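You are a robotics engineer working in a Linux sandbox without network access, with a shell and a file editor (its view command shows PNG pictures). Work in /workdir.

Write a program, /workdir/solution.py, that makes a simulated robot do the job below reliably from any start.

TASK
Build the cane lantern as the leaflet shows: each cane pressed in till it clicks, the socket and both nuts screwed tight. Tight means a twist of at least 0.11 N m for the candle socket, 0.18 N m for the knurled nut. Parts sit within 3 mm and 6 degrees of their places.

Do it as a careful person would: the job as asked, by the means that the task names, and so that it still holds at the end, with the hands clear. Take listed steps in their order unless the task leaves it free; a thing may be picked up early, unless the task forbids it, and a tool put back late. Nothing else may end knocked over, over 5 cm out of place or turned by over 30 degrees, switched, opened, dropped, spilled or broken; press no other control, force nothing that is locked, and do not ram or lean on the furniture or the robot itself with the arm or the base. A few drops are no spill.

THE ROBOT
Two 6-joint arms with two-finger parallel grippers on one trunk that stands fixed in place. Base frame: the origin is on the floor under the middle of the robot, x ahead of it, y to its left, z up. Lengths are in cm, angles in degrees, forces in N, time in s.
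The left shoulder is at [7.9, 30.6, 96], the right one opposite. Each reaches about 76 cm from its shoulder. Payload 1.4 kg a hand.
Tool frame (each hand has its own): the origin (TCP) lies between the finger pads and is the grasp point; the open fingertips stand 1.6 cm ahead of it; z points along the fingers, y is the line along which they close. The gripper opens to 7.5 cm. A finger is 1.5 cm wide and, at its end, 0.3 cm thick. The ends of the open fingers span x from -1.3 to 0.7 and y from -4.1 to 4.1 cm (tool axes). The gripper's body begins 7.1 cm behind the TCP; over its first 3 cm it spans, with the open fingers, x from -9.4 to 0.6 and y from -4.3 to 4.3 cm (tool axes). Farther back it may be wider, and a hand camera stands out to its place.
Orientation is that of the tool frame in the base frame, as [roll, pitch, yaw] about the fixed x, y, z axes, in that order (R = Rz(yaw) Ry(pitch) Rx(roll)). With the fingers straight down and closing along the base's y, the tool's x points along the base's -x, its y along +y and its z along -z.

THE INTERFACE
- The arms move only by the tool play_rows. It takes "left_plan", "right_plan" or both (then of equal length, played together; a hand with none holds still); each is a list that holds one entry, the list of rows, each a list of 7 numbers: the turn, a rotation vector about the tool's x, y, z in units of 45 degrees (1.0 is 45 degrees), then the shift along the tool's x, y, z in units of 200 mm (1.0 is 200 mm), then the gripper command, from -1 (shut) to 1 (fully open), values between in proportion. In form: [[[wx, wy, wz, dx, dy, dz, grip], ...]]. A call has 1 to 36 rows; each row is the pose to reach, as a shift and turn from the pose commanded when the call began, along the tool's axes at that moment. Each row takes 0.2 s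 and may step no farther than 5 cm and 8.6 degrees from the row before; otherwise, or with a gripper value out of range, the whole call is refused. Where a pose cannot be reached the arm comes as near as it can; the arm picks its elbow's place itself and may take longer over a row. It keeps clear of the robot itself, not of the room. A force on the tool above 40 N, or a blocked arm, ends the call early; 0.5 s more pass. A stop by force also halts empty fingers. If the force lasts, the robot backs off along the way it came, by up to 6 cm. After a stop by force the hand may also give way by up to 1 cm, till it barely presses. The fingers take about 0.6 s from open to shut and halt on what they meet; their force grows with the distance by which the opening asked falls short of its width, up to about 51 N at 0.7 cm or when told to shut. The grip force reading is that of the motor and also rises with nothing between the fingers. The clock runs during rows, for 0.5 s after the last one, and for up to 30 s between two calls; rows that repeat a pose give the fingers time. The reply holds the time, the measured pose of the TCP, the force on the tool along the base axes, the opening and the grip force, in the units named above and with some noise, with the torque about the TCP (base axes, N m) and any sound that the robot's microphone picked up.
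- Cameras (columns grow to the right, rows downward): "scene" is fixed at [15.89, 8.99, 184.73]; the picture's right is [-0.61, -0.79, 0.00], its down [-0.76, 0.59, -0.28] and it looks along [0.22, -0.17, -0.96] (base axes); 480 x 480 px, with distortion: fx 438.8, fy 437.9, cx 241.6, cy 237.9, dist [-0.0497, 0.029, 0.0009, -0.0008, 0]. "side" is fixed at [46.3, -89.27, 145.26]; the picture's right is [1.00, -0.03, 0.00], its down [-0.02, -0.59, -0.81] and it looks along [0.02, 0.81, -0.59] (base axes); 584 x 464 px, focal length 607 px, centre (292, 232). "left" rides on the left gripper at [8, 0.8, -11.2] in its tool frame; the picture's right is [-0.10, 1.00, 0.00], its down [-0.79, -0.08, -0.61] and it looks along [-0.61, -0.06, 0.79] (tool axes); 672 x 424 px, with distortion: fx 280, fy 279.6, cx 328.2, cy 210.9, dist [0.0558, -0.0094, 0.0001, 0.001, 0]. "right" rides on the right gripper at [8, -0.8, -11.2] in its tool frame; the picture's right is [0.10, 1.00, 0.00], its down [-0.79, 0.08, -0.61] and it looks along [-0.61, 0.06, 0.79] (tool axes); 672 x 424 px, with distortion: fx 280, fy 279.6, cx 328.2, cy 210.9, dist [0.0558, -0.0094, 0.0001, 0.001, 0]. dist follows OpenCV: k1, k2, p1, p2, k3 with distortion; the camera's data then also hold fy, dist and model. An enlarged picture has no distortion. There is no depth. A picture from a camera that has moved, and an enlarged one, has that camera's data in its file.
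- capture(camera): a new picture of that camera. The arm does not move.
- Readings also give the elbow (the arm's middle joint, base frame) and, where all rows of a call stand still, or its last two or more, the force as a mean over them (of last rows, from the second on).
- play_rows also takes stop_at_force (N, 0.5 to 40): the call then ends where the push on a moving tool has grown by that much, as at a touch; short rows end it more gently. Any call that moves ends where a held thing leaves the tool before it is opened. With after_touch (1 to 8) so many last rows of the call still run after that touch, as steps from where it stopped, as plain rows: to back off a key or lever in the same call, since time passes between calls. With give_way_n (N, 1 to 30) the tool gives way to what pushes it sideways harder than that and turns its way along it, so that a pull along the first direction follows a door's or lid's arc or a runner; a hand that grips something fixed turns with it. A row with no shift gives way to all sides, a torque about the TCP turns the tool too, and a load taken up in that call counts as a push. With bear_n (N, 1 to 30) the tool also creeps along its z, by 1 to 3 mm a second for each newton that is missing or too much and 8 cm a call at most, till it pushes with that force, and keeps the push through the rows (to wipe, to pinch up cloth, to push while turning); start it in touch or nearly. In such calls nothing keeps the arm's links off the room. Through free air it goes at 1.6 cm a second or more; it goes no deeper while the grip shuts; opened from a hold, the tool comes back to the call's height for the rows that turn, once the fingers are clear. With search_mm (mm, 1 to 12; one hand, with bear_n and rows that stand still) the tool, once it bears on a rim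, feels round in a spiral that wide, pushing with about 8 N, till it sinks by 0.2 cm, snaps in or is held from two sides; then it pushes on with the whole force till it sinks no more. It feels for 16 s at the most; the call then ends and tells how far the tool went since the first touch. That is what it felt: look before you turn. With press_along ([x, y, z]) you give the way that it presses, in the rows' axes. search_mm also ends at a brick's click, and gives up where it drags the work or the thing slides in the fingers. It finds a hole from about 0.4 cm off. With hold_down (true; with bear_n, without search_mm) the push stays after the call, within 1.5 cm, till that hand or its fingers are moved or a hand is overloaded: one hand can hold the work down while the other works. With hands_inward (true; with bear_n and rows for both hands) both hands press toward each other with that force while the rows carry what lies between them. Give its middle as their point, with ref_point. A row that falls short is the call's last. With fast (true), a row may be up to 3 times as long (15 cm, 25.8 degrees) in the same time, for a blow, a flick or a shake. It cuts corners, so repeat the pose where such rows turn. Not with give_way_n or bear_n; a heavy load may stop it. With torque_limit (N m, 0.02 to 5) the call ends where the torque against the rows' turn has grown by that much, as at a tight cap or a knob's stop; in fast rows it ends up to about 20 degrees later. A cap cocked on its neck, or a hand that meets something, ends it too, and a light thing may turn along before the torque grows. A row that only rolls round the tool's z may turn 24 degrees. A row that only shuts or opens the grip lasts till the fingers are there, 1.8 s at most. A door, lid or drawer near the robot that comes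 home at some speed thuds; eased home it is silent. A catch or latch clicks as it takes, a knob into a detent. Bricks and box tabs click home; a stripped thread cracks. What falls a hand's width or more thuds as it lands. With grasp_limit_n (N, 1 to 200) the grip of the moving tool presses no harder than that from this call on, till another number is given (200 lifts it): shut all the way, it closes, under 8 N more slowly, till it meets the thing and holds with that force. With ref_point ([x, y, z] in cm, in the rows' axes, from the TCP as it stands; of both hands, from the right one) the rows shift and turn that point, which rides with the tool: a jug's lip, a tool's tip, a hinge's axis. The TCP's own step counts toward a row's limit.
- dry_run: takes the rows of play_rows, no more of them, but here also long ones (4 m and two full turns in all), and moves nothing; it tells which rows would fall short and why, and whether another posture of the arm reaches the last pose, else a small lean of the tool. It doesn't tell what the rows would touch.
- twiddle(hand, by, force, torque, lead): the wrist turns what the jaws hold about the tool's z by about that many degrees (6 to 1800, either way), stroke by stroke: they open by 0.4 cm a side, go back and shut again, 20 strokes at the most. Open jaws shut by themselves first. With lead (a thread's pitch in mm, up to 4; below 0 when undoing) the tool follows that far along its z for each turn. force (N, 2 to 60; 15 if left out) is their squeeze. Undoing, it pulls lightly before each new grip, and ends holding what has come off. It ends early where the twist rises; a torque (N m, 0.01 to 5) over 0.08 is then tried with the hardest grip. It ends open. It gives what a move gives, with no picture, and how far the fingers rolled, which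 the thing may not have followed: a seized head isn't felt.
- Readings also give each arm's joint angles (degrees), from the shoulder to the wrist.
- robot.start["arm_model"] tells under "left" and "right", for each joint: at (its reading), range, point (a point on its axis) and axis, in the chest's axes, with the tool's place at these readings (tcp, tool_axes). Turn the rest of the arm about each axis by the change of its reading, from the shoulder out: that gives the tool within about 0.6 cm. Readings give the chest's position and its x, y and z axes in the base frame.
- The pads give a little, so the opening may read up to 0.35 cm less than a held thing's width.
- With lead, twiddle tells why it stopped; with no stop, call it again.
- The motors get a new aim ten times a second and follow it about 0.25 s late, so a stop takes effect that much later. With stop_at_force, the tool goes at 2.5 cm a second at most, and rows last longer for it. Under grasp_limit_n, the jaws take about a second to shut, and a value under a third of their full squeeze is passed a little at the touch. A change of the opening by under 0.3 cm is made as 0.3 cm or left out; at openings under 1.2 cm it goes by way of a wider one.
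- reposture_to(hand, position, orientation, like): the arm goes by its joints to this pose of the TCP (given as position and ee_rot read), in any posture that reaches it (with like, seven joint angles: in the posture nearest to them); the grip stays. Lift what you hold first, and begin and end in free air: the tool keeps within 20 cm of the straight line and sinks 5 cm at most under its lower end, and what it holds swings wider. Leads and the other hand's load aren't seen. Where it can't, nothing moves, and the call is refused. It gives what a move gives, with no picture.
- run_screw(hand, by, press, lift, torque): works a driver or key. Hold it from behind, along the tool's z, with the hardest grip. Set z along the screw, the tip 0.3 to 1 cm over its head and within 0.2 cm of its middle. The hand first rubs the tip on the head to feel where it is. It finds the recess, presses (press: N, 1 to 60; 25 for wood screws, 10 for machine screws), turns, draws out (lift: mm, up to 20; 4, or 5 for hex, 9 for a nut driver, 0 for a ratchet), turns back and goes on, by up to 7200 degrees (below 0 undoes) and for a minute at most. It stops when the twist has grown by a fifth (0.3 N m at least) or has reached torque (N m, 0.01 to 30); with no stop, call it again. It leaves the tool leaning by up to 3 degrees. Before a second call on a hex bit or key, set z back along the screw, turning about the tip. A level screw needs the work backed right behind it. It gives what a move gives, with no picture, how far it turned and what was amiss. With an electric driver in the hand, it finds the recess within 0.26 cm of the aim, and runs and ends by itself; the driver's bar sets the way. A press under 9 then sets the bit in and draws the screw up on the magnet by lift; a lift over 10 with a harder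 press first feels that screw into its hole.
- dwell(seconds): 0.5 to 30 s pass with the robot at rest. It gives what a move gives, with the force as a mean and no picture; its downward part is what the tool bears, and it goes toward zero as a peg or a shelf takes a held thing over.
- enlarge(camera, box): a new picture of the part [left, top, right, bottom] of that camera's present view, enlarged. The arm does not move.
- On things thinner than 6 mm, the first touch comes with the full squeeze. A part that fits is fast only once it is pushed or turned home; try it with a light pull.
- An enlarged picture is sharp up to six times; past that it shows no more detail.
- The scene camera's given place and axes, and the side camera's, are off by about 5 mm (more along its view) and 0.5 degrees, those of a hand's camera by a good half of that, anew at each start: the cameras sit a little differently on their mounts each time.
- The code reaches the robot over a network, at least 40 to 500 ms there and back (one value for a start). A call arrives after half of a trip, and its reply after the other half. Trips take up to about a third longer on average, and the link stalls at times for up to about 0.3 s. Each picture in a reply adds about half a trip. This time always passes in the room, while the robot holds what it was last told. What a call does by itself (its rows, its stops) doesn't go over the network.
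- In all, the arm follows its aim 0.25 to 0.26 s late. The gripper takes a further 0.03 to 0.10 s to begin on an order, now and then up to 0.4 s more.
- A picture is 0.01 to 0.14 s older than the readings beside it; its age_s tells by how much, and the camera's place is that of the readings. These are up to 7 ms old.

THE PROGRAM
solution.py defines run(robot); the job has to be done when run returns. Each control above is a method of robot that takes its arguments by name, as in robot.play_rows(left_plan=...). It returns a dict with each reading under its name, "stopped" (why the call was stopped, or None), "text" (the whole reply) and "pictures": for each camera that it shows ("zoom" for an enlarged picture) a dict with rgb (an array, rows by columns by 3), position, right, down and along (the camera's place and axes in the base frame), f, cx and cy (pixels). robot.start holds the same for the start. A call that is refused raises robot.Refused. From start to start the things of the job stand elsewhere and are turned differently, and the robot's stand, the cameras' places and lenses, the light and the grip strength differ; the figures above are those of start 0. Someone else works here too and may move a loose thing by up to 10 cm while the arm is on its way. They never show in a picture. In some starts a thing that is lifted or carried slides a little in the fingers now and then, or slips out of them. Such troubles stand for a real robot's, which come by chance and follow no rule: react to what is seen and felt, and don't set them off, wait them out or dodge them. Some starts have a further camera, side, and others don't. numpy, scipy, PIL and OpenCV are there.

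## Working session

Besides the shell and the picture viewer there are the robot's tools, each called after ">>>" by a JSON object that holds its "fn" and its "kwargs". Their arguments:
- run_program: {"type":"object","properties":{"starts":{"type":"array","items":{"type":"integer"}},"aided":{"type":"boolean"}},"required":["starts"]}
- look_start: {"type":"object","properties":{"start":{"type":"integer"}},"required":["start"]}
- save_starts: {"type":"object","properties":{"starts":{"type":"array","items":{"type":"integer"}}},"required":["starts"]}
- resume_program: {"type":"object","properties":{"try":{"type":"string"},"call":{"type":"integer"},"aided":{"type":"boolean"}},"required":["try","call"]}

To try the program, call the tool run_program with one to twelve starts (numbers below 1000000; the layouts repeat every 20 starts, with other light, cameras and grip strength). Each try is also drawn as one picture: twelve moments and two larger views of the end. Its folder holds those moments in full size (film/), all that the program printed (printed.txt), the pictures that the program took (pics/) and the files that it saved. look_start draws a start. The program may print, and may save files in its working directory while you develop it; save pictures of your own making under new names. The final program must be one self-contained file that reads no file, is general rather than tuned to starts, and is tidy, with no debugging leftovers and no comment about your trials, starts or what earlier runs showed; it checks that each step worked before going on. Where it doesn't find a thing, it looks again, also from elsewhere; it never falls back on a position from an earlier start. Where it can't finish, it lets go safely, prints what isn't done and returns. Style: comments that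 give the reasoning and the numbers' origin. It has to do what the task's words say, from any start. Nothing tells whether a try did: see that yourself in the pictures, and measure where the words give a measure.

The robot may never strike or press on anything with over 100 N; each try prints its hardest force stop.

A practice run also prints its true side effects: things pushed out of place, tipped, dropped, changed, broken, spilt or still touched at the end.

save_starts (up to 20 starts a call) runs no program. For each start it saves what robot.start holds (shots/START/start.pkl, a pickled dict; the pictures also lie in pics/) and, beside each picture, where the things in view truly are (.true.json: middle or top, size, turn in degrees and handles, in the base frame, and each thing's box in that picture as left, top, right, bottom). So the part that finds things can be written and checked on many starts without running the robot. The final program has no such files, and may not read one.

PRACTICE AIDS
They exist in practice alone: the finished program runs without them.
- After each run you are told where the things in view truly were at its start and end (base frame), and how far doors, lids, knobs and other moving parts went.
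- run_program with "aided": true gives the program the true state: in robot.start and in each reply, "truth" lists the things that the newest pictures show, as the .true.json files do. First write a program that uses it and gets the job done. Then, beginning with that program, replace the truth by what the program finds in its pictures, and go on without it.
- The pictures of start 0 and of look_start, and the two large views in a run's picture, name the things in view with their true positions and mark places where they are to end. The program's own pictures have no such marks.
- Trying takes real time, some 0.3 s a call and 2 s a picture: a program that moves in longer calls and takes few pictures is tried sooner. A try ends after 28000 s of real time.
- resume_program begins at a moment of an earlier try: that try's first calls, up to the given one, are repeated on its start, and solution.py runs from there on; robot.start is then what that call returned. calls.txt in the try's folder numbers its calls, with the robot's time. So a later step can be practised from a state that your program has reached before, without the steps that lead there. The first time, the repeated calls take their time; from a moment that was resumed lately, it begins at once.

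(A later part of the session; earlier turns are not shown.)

```bash
cd /workdir && cat src/e_arm.py src/f_survey.py
```

```text
# ---------------------------------------------------------------- one arm

JOINTS = [0, 1, 3, 4, 5, 6]  # the third of the seven listed joints never moves
SPRINGS = np.radians([80, 80, 80, 10, 10, 10])  # N m per degree that a joint lags, from pressing on a table
MID_POSTURE = np.array([20.0, 35, 85, 55, 90, 0])  # the joint angles over the middle of the table
FULL_OPENING = 7.5
PINCH = np.array([0, 0, 1.0])  # parts are taken with their axis through this point, 0.6 behind the fingertips


def pinching(point, heading, lean):
    """The hand pose that has an upright axis between the pads and the fingers' lowest corner level with point."""
    above = 0.6 * (np.cos(np.radians(lean)) + abs(np.sin(np.radians(lean))))
    return hand_pose(point + above * UP, heading, lean) @ frame(-PINCH)


# A finger in slices: z in the tool frame, x of its back edge (the front edge is at 0.6), and its inner and outer
# faces as distances from the pad.  The ends are from the robot's description, the rest is from pictures.
FINGER = np.array([[1.6, -0.6, 0.0, 0.3], [-0.7, -2.55, 0.0, 0.7], [-4.9, -6.2, 0.5, 2.2], [-7.1, -9.4, 0.8, 2.4]])


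def finger_corners(opening, side, margin):
    return np.array([[x, side * (opening / 2 + y), z + margin] for z, back, inner, outer in FINGER
                     for x in (back - margin, 0.6 + margin) for y in (inner - margin, outer + margin)])


@lru_cache(None)
def hand_points(opening):
    """Points on fingers, body and camera, in the tool frame."""
    points = []
    for z in np.arange(1.6, -7.2, -0.58):
        back, inner, outer = (np.interp(-z, -FINGER[:, 0], FINGER[:, k]) for k in (1, 2, 3))
        points += [[x, side * (opening / 2 + y), z] for x in np.linspace(back, 0.6, 3 + int(-back))
                   for y in (inner, outer) for side in (-1, 1)]
    points += [[x, y, -7.1] for x in np.linspace(-9.4, 0.6, 9) for y in np.linspace(-4.3, 4.3, 8)]
    points += [[x, y, -10.1] for x in (-9.4, 0.6) for y in np.linspace(-4.3, 4.3, 8)]
    points += [[x, y, -11.2] + 1.6 * side * axis for x, y in ((8, -0.8), (8, 0.8)) for axis in np.eye(3) for side in (-1, 1)]
    points += [[x, 0, -11.2] for x in (2, 3.5, 5)]
    return np.array(points)


class Arm:
    """Moves one arm to true poses.

    The readings are off by some degrees: each joint has an offset that changes slowly with its angle and load.
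    Once the offsets and the camera's seat are known, poses are converted between "as read" and "true" both ways.
    """

    def __init__(self, robot, side):
        self.robot, self.side = robot, side
        start, model = robot.start, robot.start['arm_model'][side]
        chest = frame(start['chest position'], squared_up(np.array(start['chest axes']).T))
        self.rest = np.array(model['at'])[JOINTS]
        self.limits = np.array(model['range'], float)[JOINTS]
        self.pivots = carried(chest, np.array(model['point'])[JOINTS])
        self.axes = np.array(model['axis'])[JOINTS] @ chest[:3, :3].T
        self.axes /= np.linalg.norm(self.axes, axis=1)[:, None]
        self.rest_tool = chest @ frame(model['tcp'], squared_up(np.array(model['tool_axes']).T))
        self.shoulder = self.pivots[0]
        self.outward = np.sign(self.shoulder[1])
        self.offset_terms = np.zeros((4, 6))
        self.opening = FULL_OPENING
        self.middle = 0.0  # the y at which the fingers really meet, learned from looking at what they hold
        self.name, self.load, self.held = None, None, None  # what the hand holds, its shape, its pose in the tool frame
        self.weight = 0.0
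        self.trail = np.zeros(6)
        self.take_readings(start)
        self.command = self.read.copy()
        self.lens = start['pictures'][side]
        # The camera's seat is from the robot's description; the places stated with pictures are some mm off.
        axes = np.array([[-0.098 * self.outward, 0.995, 0], [-0.787, -0.078 * self.outward, -0.612],
                         [-0.609, -0.060 * self.outward, 0.791]])
        self.stated_seat = frame([8, 0.8 * self.outward, -11.2], squared_up(axes.T))
        self.seat = self.stated_seat.copy()

    # Kinematics

    def forward(self, q):
        """The tool's pose, and its Jacobian in cm and degrees per degree."""
        R, t, axes, pivots = np.eye(3), np.zeros(3), [], []
        for axis, pivot, angle in zip(self.axes, self.pivots, q - self.rest):
            axes.append(R @ axis)
            pivots.append(R @ pivot + t)
            turn = rot(axis * angle)
            t, R = t + R @ (pivot - turn @ pivot), R @ turn
        T = frame(t, R) @ self.rest_tool
        return T, np.vstack([np.radians(np.cross(axes, T[:3, 3] - pivots)).T, np.transpose(axes)])

    def solve(self, T):
        """Joint angles for a pose, and how far (cm, or 3 degrees) they fall short of it."""
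        swing = bearing(T[:3, 3] - self.shoulder)
        q = np.r_[swing * self.axes[0, 2], MID_POSTURE[1:]]
        seed, jacobian = self.forward(q)
        q[5] = wrapped(heading_of(T) - heading_of(seed)) * np.sign(jacobian[5, 5])
        weight = np.array([1, 1, 1, 0.35, 0.35, 0.35])
        for _ in range(30):
            q = np.clip(q, *self.limits.T)
            now, jacobian = self.forward(q)
            miss, jacobian = gap_to(now, T) * weight, jacobian * weight[:, None]
            if np.linalg.norm(miss) < 0.003:
                break
            step = np.linalg.solve(jacobian.T @ jacobian + 1e-4 * np.eye(6), jacobian.T @ miss)
            q = q + step * min(1, 25 / np.abs(step).max())
        return q, np.linalg.norm(miss)

    def slack(self, T):
        """Degrees left to the nearest joint stop at a true pose; negative where it is out of reach."""
        q, miss = self.solve(T)
        if miss > 0.05:
            return -miss
        q = q - self.offsets(q)
        room = np.minimum(q - self.limits[:, 0], self.limits[:, 1] - q)
        # The elbow is straight at about 15 degrees, and a nearly straight arm is hard to steer.  The other bounds
        # keep upper arm, forearm and hand off the trunk, as dry runs show it.
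        nearest = flat_distance(carried(T, [[8, 0, -11.2], [-9, 0, -8], [0, 0, -20]]), np.zeros(3)).min()
        return min(room.min(), q[2] - 24, 2 * min(66 - q[0], q[1] + 22, 143 - q[2]), 4 * (nearest - 19))

    def offset_basis(self, q):
        """What a joint's offset may follow: nothing, its angle (twice), and the lever that gravity has on it."""
        angle = np.radians(q - MID_POSTURE)
        return np.array([np.ones(6), np.sin(angle), np.cos(angle) - 1, 3 * self.forward(q)[1][2]])

    def offsets(self, q):
        return np.sum(self.offset_terms * self.offset_basis(q), 0)

    def as_true(self, read, q):
        return self.forward(q + self.offsets(q))[0] @ inv(self.forward(q)[0]) @ read

    def as_read(self, T):
        q = self.solve(T)[0]
        return self.forward(q - self.offsets(q - self.offsets(q)))[0] @ inv(self.forward(q)[0]) @ T

    def sprung(self, command, force, point):
        """The command that, with the tool held at the given one, exerts force (N) at a point of the tool frame."""
        q = self.solve(command)[0]
        now, jacobian = self.forward(q)
        moment = np.cross(now[:3, :3] @ point, force)
        torques = (np.degrees(jacobian[:3]).T @ force + jacobian[3:].T @ moment) / 100
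        return self.forward(q + torques / SPRINGS)[0] @ inv(now) @ command

    def command_for(self, goal):
        command = self.as_read(goal)
        return command if self.load is None else self.sprung(command, self.weight * UP, self.held[:3, 3])

    # Readings

    def take_readings(self, reply):
        roll, pitch, yaw = reply[self.side + '_ee_rot']
        self.read = frame(reply[self.side + '_position'], rot([0, 0, yaw]) @ rot([0, pitch, 0]) @ rot([roll, 0, 0]))
        self.q = np.array(reply[self.side + '_joint angles'])[JOINTS]
        self.width = reply[self.side + '_width']
        self.twist = reply[self.side + '_moment'][2]
        self.reply = reply

    @property
    def pose(self):
        return self.as_true(self.read, self.q)

    def bulk(self):
        """Points on the hand and on what it holds, in the tool frame."""
        points = hand_points(round(max(self.opening, self.width), 1))
        return points if self.load is None else np.vstack([points, carried(self.held, self.load.hull(0))])

    def look(self, points=None):
        """A picture from the hand's camera at its true pose, enlarged round the points if some are given."""
        box = None if points is None else self.view_from(self.pose, self.width).box_round(points)
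        if box is None:
            picture = self.robot.capture(camera=self.side)['pictures'][self.side]
        else:
            picture = self.robot.enlarge(camera=self.side, box=box)['pictures']['zoom']
        return self.view_from(self.pose, self.width, picture)

    def view_from(self, pose, opening, picture=None):
        view = View(picture or self.lens, pose @ self.seat)
        view.fingers = [carried(pose, finger_corners(opening, side, 0.2)) for side in (-1, 1)]
        return view

    # Moves

    def play(self, commands, openings=None, **options):
        """Play commands (poses as read), one a row, with the opening asked in each row.  False if it was stopped."""
        openings = [self.opening] * len(commands) if openings is None else openings
        for first in range(0, len(commands), 36):
            part = commands[first:first + 36]
            steps = [inv(self.command) @ T for T in part]
            rows = [np.r_[rotvec(s[:3, :3]) / 45, s[:3, 3] / 20, 2 * w / FULL_OPENING - 1].tolist()
                    for s, w in zip(steps, openings[first:])]
            self.take_readings(self.robot.play_rows(**{self.side + '_plan': [rows]}, **options))
            self.command, self.opening = part[-1], openings[first + len(part) - 1]
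            if self.reply['stopped'] or 'out of reach' in self.reply['text']:
                self.command = self.read.copy()
                return False
        return True

    @staticmethod
    def line(start, goal, speed):
        """Rows along a straight line, at speed in cm/s; a row lasts 0.2 s and may turn by 8.6 degrees."""
        gap = gap_to(start, goal)
        count = int(max(1, np.ceil(np.linalg.norm(gap[:3]) / (0.2 * speed)), np.ceil(np.linalg.norm(gap[3:]) / 8)))
        return [nudged(start, gap * k / count) for k in range(1, count + 1)]

    def sweep(self, start, goal, speed):
        """Rows that turn all joints evenly, which keeps clear of their stops, lifted where that way would sag."""
        (a, _), (b, _) = self.solve(start), self.solve(goal)
        ends = [gap_to(self.forward(q)[0], T) for q, T in ((a, start), (b, goal))]
        way = [nudged(self.forward(a + (b - a) * s)[0], ends[0] * (1 - s) + ends[1] * s) for s in np.linspace(0, 1, 201)]
        gaps = np.array([gap_to(*pair) for pair in zip(way, way[1:])])
        effort = np.cumsum(np.maximum(np.linalg.norm(gaps[:, :3], axis=1) / (0.2 * speed), np.linalg.norm(gaps[:, 3:], axis=1) / 7))
        count, rows = int(np.ceil(effort[-1])), []
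        for k in 1 + np.searchsorted(effort, effort[-1] * np.arange(1, count) / max(count, 1)):
            sag = np.interp(k, [0, 200], [start[2, 3], goal[2, 3]]) - way[k][2, 3]
            while sag > 0.3 and self.solve(raised(way[k], sag + 0.3))[1] > 0.01:
                sag -= 0.5
            rows.append(raised(way[k], max(sag, 0)))
        return rows + [goal]

    def run_rows(self, commands):
        if not self.play(commands):
            raise Setback('a move was cut short')

    def move(self, *goals, speed=16.0, opening=None):
        """Go through true poses and let the arm come to rest.  Short or upright stretches are straight."""
        rows = [self.command]
        for goal in map(self.command_for, goals):
            gap = gap_to(rows[-1], goal)
            straight = np.linalg.norm(gap[:2]) < 4 and np.linalg.norm(gap[3:]) < 10
            rows += (self.line if straight else self.sweep)(rows[-1], goal, speed)
        if opening is not None:
            self.opening = opening
        self.trail = np.r_[0, 0, 0.25, 0, 0, 0]  # friction keeps a slowly sinking hand this far above its command
        self.run_rows(rows[1:] + rows[-1:] * (2 + int(speed / 6)))

    @property
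    def tip(self):
        """The frame on the tool that is steered: the load's underside, or else the point between the pads."""
        return frame(PINCH) if self.load is None else frame(self.held[:3, 3])

    def aimed(self, goal):
        """The command for a true pose that allows for the way the tool trails its commands."""
        return nudged(self.command_for(goal) @ self.tip, -self.trail) @ inv(self.tip)

    def steer(self, goal, learn=True):
        """A slow, short move.  Returns how far aside it ends, and in free air makes up half of that next time:
        the joints stick and slip by about a millimetre, so that a full correction would overshoot."""
        target = self.aimed(goal)
        self.run_rows(self.line(self.command, target, 3) + [target])
        miss = gap_to(goal @ self.tip, self.pose @ self.tip)
        if learn:
            self.trail = self.trail + 0.5 * miss
        return np.linalg.norm(miss[:2])

    def settle(self, goal, within=0.08):
        for _ in range(5):
            if self.steer(goal) < within:
                break

    def press(self, goal, force):
        """Push the load, which is stopped at goal, straight down with a force in N."""
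        target = self.sprung(self.aimed(goal), -force * UP, self.tip[:3, 3])
        self.run_rows(self.line(self.command, target, 3) + [target] * 3)

    def grip(self, opening, force=None):
        options = {} if force is None else {'grasp_limit_n': force}
        self.play([self.command] * 2, [opening] * 2, **options)

# ---------------------------------------------------------------- finding the parts with the scene camera

class TopView:
    """The table as seen from straight above, pieced together from enlarged pictures of the scene camera."""

    CELL = 0.25
    LEVEL = 1.2  # drawn for this height above the table, about the middle of the flat parts

    def __init__(self, views, table, shoulders):
        self.eye, self.table = views[0].pose[:3, 3], table
        x, y = np.meshgrid(np.arange(15, 95, self.CELL), np.arange(-70, 70, self.CELL), indexing='ij')
        self.grid = np.stack([x, y, 0 * x + table + self.LEVEL], -1)
        tones, depth = np.zeros(self.grid.shape, np.float32), np.zeros(x.shape)
        for view in views:
            pixels = view.project(self.grid)
            inside = np.minimum(pixels, view.size - 1 - pixels).min(-1).clip(0, 10) * view.f[0]
            better = inside > depth
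            tones[better] = sampled(cv2.GaussianBlur(view.tones, (0, 0), 1.0), pixels)[better]
            depth[better] = inside[better]

        middle = (depth > 0) & (np.abs(x - 55) < 18) & (np.abs(y) < 45)  # most of this is bare table
        self.warm, self.green, self.light = np.moveaxis(tones - np.median(tones[middle], 0), -1, 0)
        plain = (depth > 0) & (np.abs(self.warm) < 0.07) & (np.abs(self.green) < 0.04) & (np.abs(self.light) < 0.45)
        _, labels, stats, _ = cv2.connectedComponentsWithStats(self.opened(plain, 1.5), connectivity=4)
        self.top = self.filled(labels == 1 + np.argmax(stats[1:, cv2.CC_STAT_AREA]))
        self.in_sight = depth > 0
        self.timber = (self.warm > 0.35) & self.top
        self.brass = self.timber & (self.green > 0.075)
        self.unclaimed = self.top.copy()
        self.likely = np.min([flat_distance(self.grid, s) for s in shoulders], 0) < 76  # the arms' reach

    def opened(self, mask, size):
        return cv2.morphologyEx(mask.astype(np.uint8), cv2.MORPH_OPEN, np.ones([int(size / self.CELL) | 1] * 2))

    @staticmethod
    def filled(mask):
        hull = cv2.convexHull(cv2.findNonZero(mask.astype(np.uint8)))
        return cv2.fillConvexPoly(np.zeros(mask.shape, np.uint8), hull, 1) > 0

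    def distance_to(self, mask):
        return cv2.distanceTransform((~mask).astype(np.uint8), cv2.DIST_L2, 5) * self.CELL

    def along_ray(self, points, height):
        """Where the camera's rays through these points pass a height above the table."""
        ray = np.asarray(points, float) - self.eye
        return self.eye + ray * (self.table + height - self.eye[2]) / ray[..., 2:]

    def cells(self, points):
        """The (column, row) at which points are drawn."""
        return (self.along_ray(points, self.LEVEL) - self.grid[0, 0])[..., 1::-1] / self.CELL

    def mean_over(self, image, region):
        """At each cell, the mean of the image over a region of offsets (x, y) from it."""
        span = np.arange(-15, 15.01, self.CELL)
        kernel = region(*np.meshgrid(span, span, indexing='ij')).astype(np.float32)
        return cv2.filter2D(image.astype(np.float32), -1, kernel / kernel.sum(), borderType=cv2.BORDER_CONSTANT)

    def band(self, image, inner, outer):
        return self.mean_over(image, lambda x, y: (np.hypot(x, y) >= inner) & (np.hypot(x, y) < outer))

    def best(self, score, least, shape, height=LEVEL):
        """The place on the table with the highest score, which is then claimed; None if it is under least."""
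        score = np.where(self.unclaimed & self.likely, cv2.GaussianBlur(score, (0, 0), 1), -np.inf)
        cell = np.unravel_index(np.argmax(score), score.shape)
        if score[cell] < least:
            return None
        pose = upright(np.r_[self.along_ray(self.grid[cell], height)[:2], self.table])
        self.claim(shape, pose)
        return pose

    def claim(self, shape, pose):
        drawn = np.zeros(self.top.shape, np.uint8)
        for barrel in shape.barrels + shape.screens:
            corners = self.cells(carried(pose, Shape([barrel]).hull(0.5)))
            cv2.fillConvexPoly(drawn, cv2.convexHull(np.int32(np.round(corners))), 1)
        self.unclaimed &= drawn == 0

    def rack(self, side):
        length, width = np.array(RACK_SIZE) / 2
        inside = self.mean_over(self.timber, lambda x, y: (np.abs(x) < length) & (np.abs(y) < width))
        around = self.mean_over(self.timber, lambda x, y: (np.abs(x) < length + 2) & (np.abs(y) < width + 1.5))
        return self.best(np.where(self.grid[..., 1] * side > 0, 1.5 * inside - around, 0), 0.55, FULL_RACK)

    def foot(self, shape):
        inside = np.minimum(self.band(self.timber, 2, RING_BORE), self.band(self.timber, RING_BORE, PLATE_RADIUS))
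        pose = self.best(inside - self.band(self.timber, PLATE_RADIUS, PLATE_RADIUS + 1.5), 0.5, Shape(), 0.8)
        if pose is None:
            return None
        posts = (STATIONS[list(POSTS), None] + np.linspace(2.5, 9, 14)[:, None] * UP)
        brass = cv2.GaussianBlur(self.brass.astype(np.float32), (0, 0), 2)
        turned = [pose @ upright(0, yaw) for yaw in range(0, 180, 2)]
        pose = max(turned, key=lambda T: sampled(brass, self.cells(carried(T, posts))).sum())
        self.claim(shape, pose)
        return pose

    def ring(self):
        timber = self.timber & self.unclaimed
        score = (self.band(timber, RING_BORE, PLATE_RADIUS) - self.band(timber, 0, RING_BORE)
                 - 0.5 * self.band(timber, PLATE_RADIUS, PLATE_RADIUS + 1.5))
        return self.best(score, 0.6, RING, 0.7)

    def leave_out_leaflets(self):
        """The leaflet's drawings pass for parts.  They are the large wooden patches left, and all behind them."""
        timber = cv2.morphologyEx((self.timber & self.unclaimed).astype(np.uint8), cv2.MORPH_CLOSE, np.ones((5, 5)))
        _, labels, stats, _ = cv2.connectedComponentsWithStats(self.opened(timber, 1.0))
        wooden = np.bincount(labels.ravel(), ~self.brass.ravel()) * self.CELL ** 2
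        drawings = (wooden > 15)[labels] & (labels > 0)
        self.likely &= self.distance_to(np.logical_or.accumulate(drawings, 0)) > 2.5

    def brass_disc(self, shape, height):
        """A socket or a nut.  The other kit's washer lies between them in size, so the rim must be where it belongs."""
        brass, radius = self.brass & self.unclaimed, shape.radius
        clear = self.band(self.in_sight & ~brass, radius + 0.2, radius + 0.7)
        return self.best(self.band(brass, 0, radius - 0.1) + clear - 1, 0.55, shape, height)

    def drab(self):
        """The cells that hold no strong colour."""
        return self.distance_to((np.abs(self.warm) > 0.4) | (np.abs(self.green) > 0.07) | ~self.top) > 0.6

    def candle(self):
        """A pale spot that, unlike the leaflet's paper, stands out from the table on every side."""
        pale = self.drab() * (self.warm + 0.15 * self.light.clip(0))
        sides = [self.mean_over(pale, lambda x, y, d=d: np.hypot(x - d[0], y - d[1]) < 0.8)
                 for d in 3 * toward(np.arange(0, 360, 45))]
        return self.best(self.band(pale, 0, 1.9) - np.max(sides, 0), 0.03, CANDLE, CANDLE.height / 2)

    def glass(self):
        """Only its wall shows, faintly green: rings at several heights, each drawn where the camera sees it."""
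        usable = self.drab() & self.unclaimed
        tint = usable * self.green.clip(-0.01, 0.03)
        wall, share = (self.band(image, GLASS.radius - 0.5, GLASS.radius) for image in (tint, usable))
        places = [self.cells(self.grid + (z - self.LEVEL) * UP) for z in np.linspace(0.5, 7.1, 7)]
        wall, share = (np.mean([sampled(image, place) for place in places], 0) for image in (wall, share))
        return self.best(wall / np.maximum(share, 0.6) - self.band(tint, 6, 9), 0.011, GLASS)

    def other_things(self):
        """Barrels over whatever else stands on the table, as tall as the other kit's pegs."""
        odd = self.opened((np.abs(self.warm) > 0.15) & self.unclaimed & (self.distance_to(~self.top) > 1), 1.0)
        lattice = (slice(None, None, 6),) * 2
        return [(x, y, 1.0, self.table, self.table + 10) for x, y, _ in self.grid[lattice][odd[lattice] > 0]]
```

```bash
cd /workdir && cat src/g_bench.py
```

```text
# ---------------------------------------------------------------- what stands where

SHAPES = {'foot': FOOT, 'ring': RING, 'socket': SOCKET, 'candle': CANDLE, 'glass': GLASS, 'nut': NUT, 'cane': CANE}
LOOSE = ('socket', 'candle', 'glass', 'ring', 'nut 1', 'nut 2')

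# How far a thing may differ from where it was noted, as three shifts and three turns.
ANYWHERE = [2, 2, 2, 6, 6, 6]  # seen by an arm that is not calibrated yet
ON_TABLE = [1.5, 1.5, 0.3, 0.3, 0.3, 3]
IN_HAND = [0.2, 0.12, 0.15, 0.7, 2, 1]  # in the tool's axes: the pads leave it free mainly in x and about y


def clearance(points, barrels):
    """The least distance from points to barrels (x, y, radius, bottom, top), each taken down to the table."""
    if len(barrels) == 0:
        return np.inf
    aside = flat_distance(points[:, None], barrels[:, :3]) - barrels[:, 2]
    above = points[:, 2:] - barrels[:, 4]
    return (np.hypot(aside.clip(0), above.clip(0)) + np.maximum(aside, above).clip(max=0)).min()


def hidden(eye, points, barrels):
    """The share of points that barrels hide from eye."""
    return np.any([ray_hits(eye, points, barrel, 0) < 1 for barrel in barrels], 0).mean()


def levelled(T, height):
    return upright(np.r_[T[:2, 3], height], bearing(T[:3, 0]))


class Calibration:
    """Least squares over sightings of level plates, for the arms' offsets and camera seats and the plates' poses."""

    # How large each unknown may be.  Per arm: four terms for each joint's offset (the robot's description gives
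    # 2 to 6 degrees in all), then the seat's shifts and turns.  Per plate: x, y and yaw.  Last, the table.
    ARM_SPREAD = np.r_[[0.6, 1.2, 1.2, 2.5, 2, 3.5], [0.7] * 6, [0.5] * 6, [0.4] * 6, [0.3] * 3, [0.35] * 3]
    SPREAD = np.r_[ARM_SPREAD, ARM_SPREAD, [1, 1, 10] * 2, 0.3]

    def __init__(self, arms, plates):
        self.arms, self.surveyed, self.plates = arms, plates, dict(plates)
        self.sightings = []
        self.x = np.zeros(len(self.SPREAD))

    def count(self, arm):
        return sum(sighting[0] is arm for sighting in self.sightings)

    def add(self, arm, name, seen):
        self.sightings.append((arm, name, arm.q, arm.read, seen))
        for _ in range(4):
            normal, pull = np.diag(self.SPREAD ** -2), -self.x / self.SPREAD ** 2
            for sighting in self.sightings:
                miss, slopes = self.linearised(*sighting)
                weighted = slopes.T / np.sqrt(1 + miss @ miss / 20)  # a stray sighting counts for less
                normal, pull = normal + weighted @ slopes, pull + weighted @ miss
            self.x += np.linalg.solve(normal, pull)
            for each, own in zip(self.arms, self.x[:60].reshape(2, 30)):
                each.offset_terms = own[:24].reshape(4, 6).copy()
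                each.seat = each.stated_seat @ frame(own[24:27], rot(own[27:]))
            for plate, (x, y, yaw) in zip(self.surveyed, self.x[60:66].reshape(2, 3)):
                self.plates[plate] = nudged(self.surveyed[plate], np.array([x, y, self.x[66], 0, 0, yaw]))

    def linearised(self, arm, name, q, read, seen):
        """A sighting's miss and its slopes, in units of its noise: 0.2 degrees, and what that makes at its range."""
        tool = arm.as_true(read, q)
        camera = tool @ arm.seat
        plate = camera @ seen

        def at_plate(twists, origin):
            return np.vstack([twists[:3] + np.radians(np.cross(twists[3:].T, plate[:3, 3] - origin)).T, twists[3:]])

        joints = at_plate(arm.forward(q + arm.offsets(q))[1], tool[:3, 3])
        slopes = np.zeros((6, len(self.x)))
        own, its = 30 * self.arms.index(arm), 60 + 3 * list(self.surveyed).index(name)
        slopes[:, own:own + 24] = np.tile(joints, 4) * arm.offset_basis(q).ravel()
        slopes[:, own + 24:own + 30] = at_plate(np.kron(np.eye(2), camera[:3, :3]), camera[:3, 3])
        slopes[[0, 1, 5, 2], [its, its + 1, its + 2, 66]] = -1
        noise = np.repeat([np.radians(0.2) * np.linalg.norm(seen[:3, 3]), 0.2], 3)
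        return gap_to(plate, self.plates[name]) / noise, slopes / noise[:, None]


class Bench:
    """The table and the things on it."""

    def __init__(self, robot, arms):
        self.robot, self.arms = robot, arms
        self.table = 74.0  # a table's usual height; calibrate() measures it
        self.shapes = {name: SHAPES[kind_of(name)] for name in LOOSE}
        self.shapes.update({'foot': FOOT, 'left rack': FULL_RACK, 'right rack': FULL_RACK})  # these change with the work
        self.poses = {}
        self.others = []
        self.top_view = None
        self.scene_error = np.zeros(3)

    def scene_views(self):
        whole = View(self.robot.capture(camera='scene')['pictures']['scene'])
        corners = np.array([[0, 0, 0], [0, 33, 0], [33, 0, 0], [33, 33, 0]])
        boxes = [whole.box_round(corners + [x, y, self.table]) for x in (20, 53) for y in (-66, -33, 0, 33)]
        return [whole] + [View(self.robot.enlarge(camera='scene', box=box)['pictures']['zoom']) for box in boxes if box]

    def read_off(self, views, names, error):
        """Find the named things in pictures from one place.  Large ones come first, so as to rule them out."""
        top = TopView(views, self.table, [arm.shoulder for arm in self.arms])
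        found = {'left rack': top.rack(1), 'right rack': top.rack(-1), 'foot': top.foot(self.shapes['foot'])}
        if 'ring' in names:
            found['ring'] = top.ring()
        top.leave_out_leaflets()
        finders = {'socket': lambda: top.brass_disc(SOCKET, 1.0), 'nut 1': lambda: top.brass_disc(NUT, 0.8),
                   'nut 2': lambda: top.brass_disc(NUT, 0.8), 'candle': top.candle, 'glass': top.glass}
        found.update({name: finder() for name, finder in finders.items() if name in names})
        return top, {name: nudged(T, np.r_[-error, 0, 0, 0]) for name, T in found.items() if T is not None}

    def survey(self, names):
        for arm in self.arms:
            self.park(arm)
        self.top_view, found = self.read_off(self.scene_views(), names, self.scene_error)
        self.others = self.top_view.other_things()
        self.poses.update(found)
        missing = [name for name in names if name not in found]
        if missing:
            raise Setback('not found: %s' % ', '.join(missing))

    def barrels(self, without=(), near=None):
        """All that a hand has to keep clear of."""
        rows = list(self.others)
        for name, pose in self.poses.items():
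            if name not in without:
                for x, y, radius, low, high, _ in self.shapes[name].barrels + self.shapes[name].screens:
                    rows.append((*carried(pose, [x, y, 0])[:2], radius, pose[2, 3] + low, pose[2, 3] + high + 0.2))
        rows = np.array(rows).reshape(-1, 5)
        return rows if near is None else rows[flat_distance(rows[:, :3], near) - rows[:, 2] < 22]

    @contextmanager
    def leaving_out(self, names):
        """For planning as if these things had been taken away."""
        poses, self.poses = self.poses, {name: pose for name, pose in self.poses.items() if name not in names}
        yield
        self.poses = poses

    # Getting about

    def headroom(self):
        return self.barrels()[:, 4].max(initial=self.table + POST_TOP) - self.table + 1.5

    def climb(self, arm, pose, room, bulk=None):
        """The way up from a pose till hand and load are room above the table, drawn in as far as reach demands."""
        rise = self.table + room - carried(pose, arm.bulk() if bulk is None else bulk)[:, 2].min()
        if arm.slack(raised(pose, max(rise, 0))) >= 0:
            return [raised(pose, max(rise, 0))]
        inward, way, count = toward(bearing(arm.shoulder - pose[:3, 3])), [pose], max(int(np.ceil(rise / 2)), 1)
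        for _ in range(count):
            above = raised(way[-1], max(rise, 0) / count)
            drawn_in = (frame(above[:3, 3] + by * inward, above[:3, :3]) for by in np.arange(0, 6, 0.5))
            way.append(next((T for T in drawn_in if arm.slack(T) >= 0), above))
        return way[1:]

    def travel(self, arm, goal, opening=None):
        """Up, across and down to goal.  An empty hand passes above everything; a load goes as low as it can,
        so that it would not fall far."""
        for other in self.arms:
            if other is not arm:
                self.park(other)
        barrels, headroom = self.barrels(), self.headroom()
        for room in np.r_[np.arange(1.5, headroom, 1.5) if arm.load else [], headroom]:
            up, down = self.climb(arm, arm.pose, room), self.climb(arm, goal, room)[::-1]
            if all(clearance(carried(T, arm.bulk()), barrels) > 1.2 for T in up[-1:] + arm.sweep(up[-1], down[0], 10)):
                break
        arm.move(*up, down[0], speed=12 if arm.load else 18, opening=opening)
        if not np.allclose(down[0], goal):
            arm.move(*down[1:], goal, speed=10)

    def park(self, arm):
        """Out to the side, where the arm hides nothing of the table and leaves the other one room."""
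        swing = 70 * arm.outward
        goal = hand_pose(np.r_[(arm.shoulder + 27 * toward(swing))[:2], arm.shoulder[2] + 2], swing, 10)
        if flat_distance(arm.pose[:3, 3], goal[:3, 3]) > 4:
            arm.move(*self.climb(arm, arm.pose, self.headroom()), goal, speed=20)

    def nearest_arm(self, point):
        return min(self.arms, key=lambda arm: flat_distance(arm.shoulder, point))

    # Seeing

    def spot(self, arm, name, reach, view=None):
        """Look at a thing with a hand's camera and note where it stands.  reach is how far off it may be."""
        guess = levelled(self.poses[name], self.table)
        view = view or arm.look(carried(guess, self.shapes[name].hull(reach + 0.5)))
        self.poses[name] = self.best_fit(arm, name, view, guess, ON_TABLE, reach, 0.55).pose

    def best_fit(self, arm, name, view, guess, spread, reach, least):
        """A thing's fit, for which foot and ring are also tried at other turns."""
        shape, fits = self.shapes[name] + self.screens_round(arm, name), []
        for yaw in {'foot': (0, -8, 8, -16, 16), 'ring': (0, -8.6, 8.6)}.get(name, (0,)):
            fit = Fit(view, shape, guess @ upright(0, yaw), spread, reach)
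            fits.append(Fit(view, shape, fit.pose, spread, 0.3) if spread is ANYWHERE else fit)
            if fits[-1].support > 0.82:
                break
        fit = max(fits, key=lambda f: f.support)
        if fit.support < least:
            raise Lost('the %s is not where it was' % name)
        return fit

    def screens_round(self, arm, name):
        """The neighbours of a thing and the hand's load, in the thing's own frame, since they may hide part of it."""
        into = inv(levelled(self.poses[name], self.table))
        screens = Shape(screens=[(*carried(into, [x, y, self.table])[:2], r, low - self.table, high - self.table, NOTHING)
                                 for x, y, r, low, high in self.barrels([name], near=self.poses[name][:3, 3])])
        if arm.load:
            screens += arm.load.at(carried(into @ arm.pose, arm.held[:3, 3])).as_screen()
        return screens

    def look_out(self, name):
        """Find a thing from above everything, and its small neighbours with it.  It may be hidden from one side."""
        point, shape = self.poses[name][:3, 3], self.shapes[name]
        arm = self.nearest_arm(point)
        for number, pose in enumerate(self.viewpoints(arm, point, shape, 2)):
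            self.travel(arm, pose)
            try:
                self.spot(arm, name, 2.5)
                return
            except Lost:
                continue
        raise Lost('the %s is not where it was' % name)

    def calibrate(self):
        """Have both arms look at foot and ring from many sides, which tells their errors and the table's height."""
        surveyed = {name: self.poses[name] for name in ('foot', 'ring')}
        calibration = Calibration(self.arms, surveyed)
        for arm in self.arms:
            for name in sorted(surveyed, key=lambda name: flat_distance(surveyed[name][:3, 3], arm.shoulder)):
                for pose in self.viewpoints(arm, self.poses[name][:3, 3], RING, 7):
                    self.travel(arm, pose)
                    guess, reach = self.poses[name], 4.5 if calibration.count(arm) < 4 else 2.5
                    view = arm.look(carried(guess, self.shapes[name].hull(reach)))
                    fit = self.best_fit(arm, name, view, guess, ANYWHERE, reach, 0.7)
                    calibration.add(arm, name, inv(view.pose) @ fit.pose)
                    self.poses.update(calibration.plates)
        self.table = self.poses['foot'][2, 3]
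        error = np.mean([surveyed[name][:3, 3] - self.poses[name][:3, 3] for name in surveyed], 0)
        self.scene_error += error * [1, 1, 0]
        for name in set(self.poses) - set(surveyed):
            self.poses[name] = nudged(self.poses[name], np.r_[-error, 0, 0, 0])
        return calibration

    def viewpoints(self, arm, point, shape, count):
        """Poses above everything with a shape at point in plain view: the nearest, then the most unlike postures."""
        rim, options = point + (shape.radius + 0.2) * toward(np.arange(0, 360, 30)), []
        swing, level = bearing(point - arm.shoulder), self.table + self.headroom() + 1
        barrels = [b for b in self.barrels(near=point) if flat_distance(b[:3], point) > max(b[2], shape.radius)]
        for roll, lean, back, higher in product((0, -35, 35, -70, 70), (0, 12, 25, 40), (-4, 2, 8, 14, 20), (0, 8)):
            pose = hand_pose(point - back * toward(swing + roll / 2), swing + roll, lean)
            pose = raised(pose, level + higher - carried(pose, hand_points(FULL_OPENING))[:, 2].min())
            view = arm.view_from(pose, arm.opening)
            pixels, eye = view.project(rim), view.pose[:3, 3]
            steep = flat_distance(eye, point) < 1.2 * (eye[2] - point[2])  # at a flat angle the holes close up
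            if steep and view.shows(pixels, 25).all() and view.covered(pixels).mean() < 0.3 and arm.slack(pose) > 3:
                options.append((np.linalg.norm(eye - point) + 12 * hidden(eye, rim, barrels), arm.solve(pose)[0], pose))
        options.sort(key=lambda option: option[0])
        options = [option for option in options if option[0] < options[0][0] + 12]
        chosen = options[:1]
        while len(chosen) < min(count, len(options)):
            chosen.append(max(options, key=lambda o: min(np.linalg.norm((o[1] - c[1]) * [1, 1, 1, 1, 1, 0.5]) for c in chosen)))
        return [pose for _, _, pose in sorted(chosen, key=lambda c: (c is not chosen[0], c[1][5]))]
```

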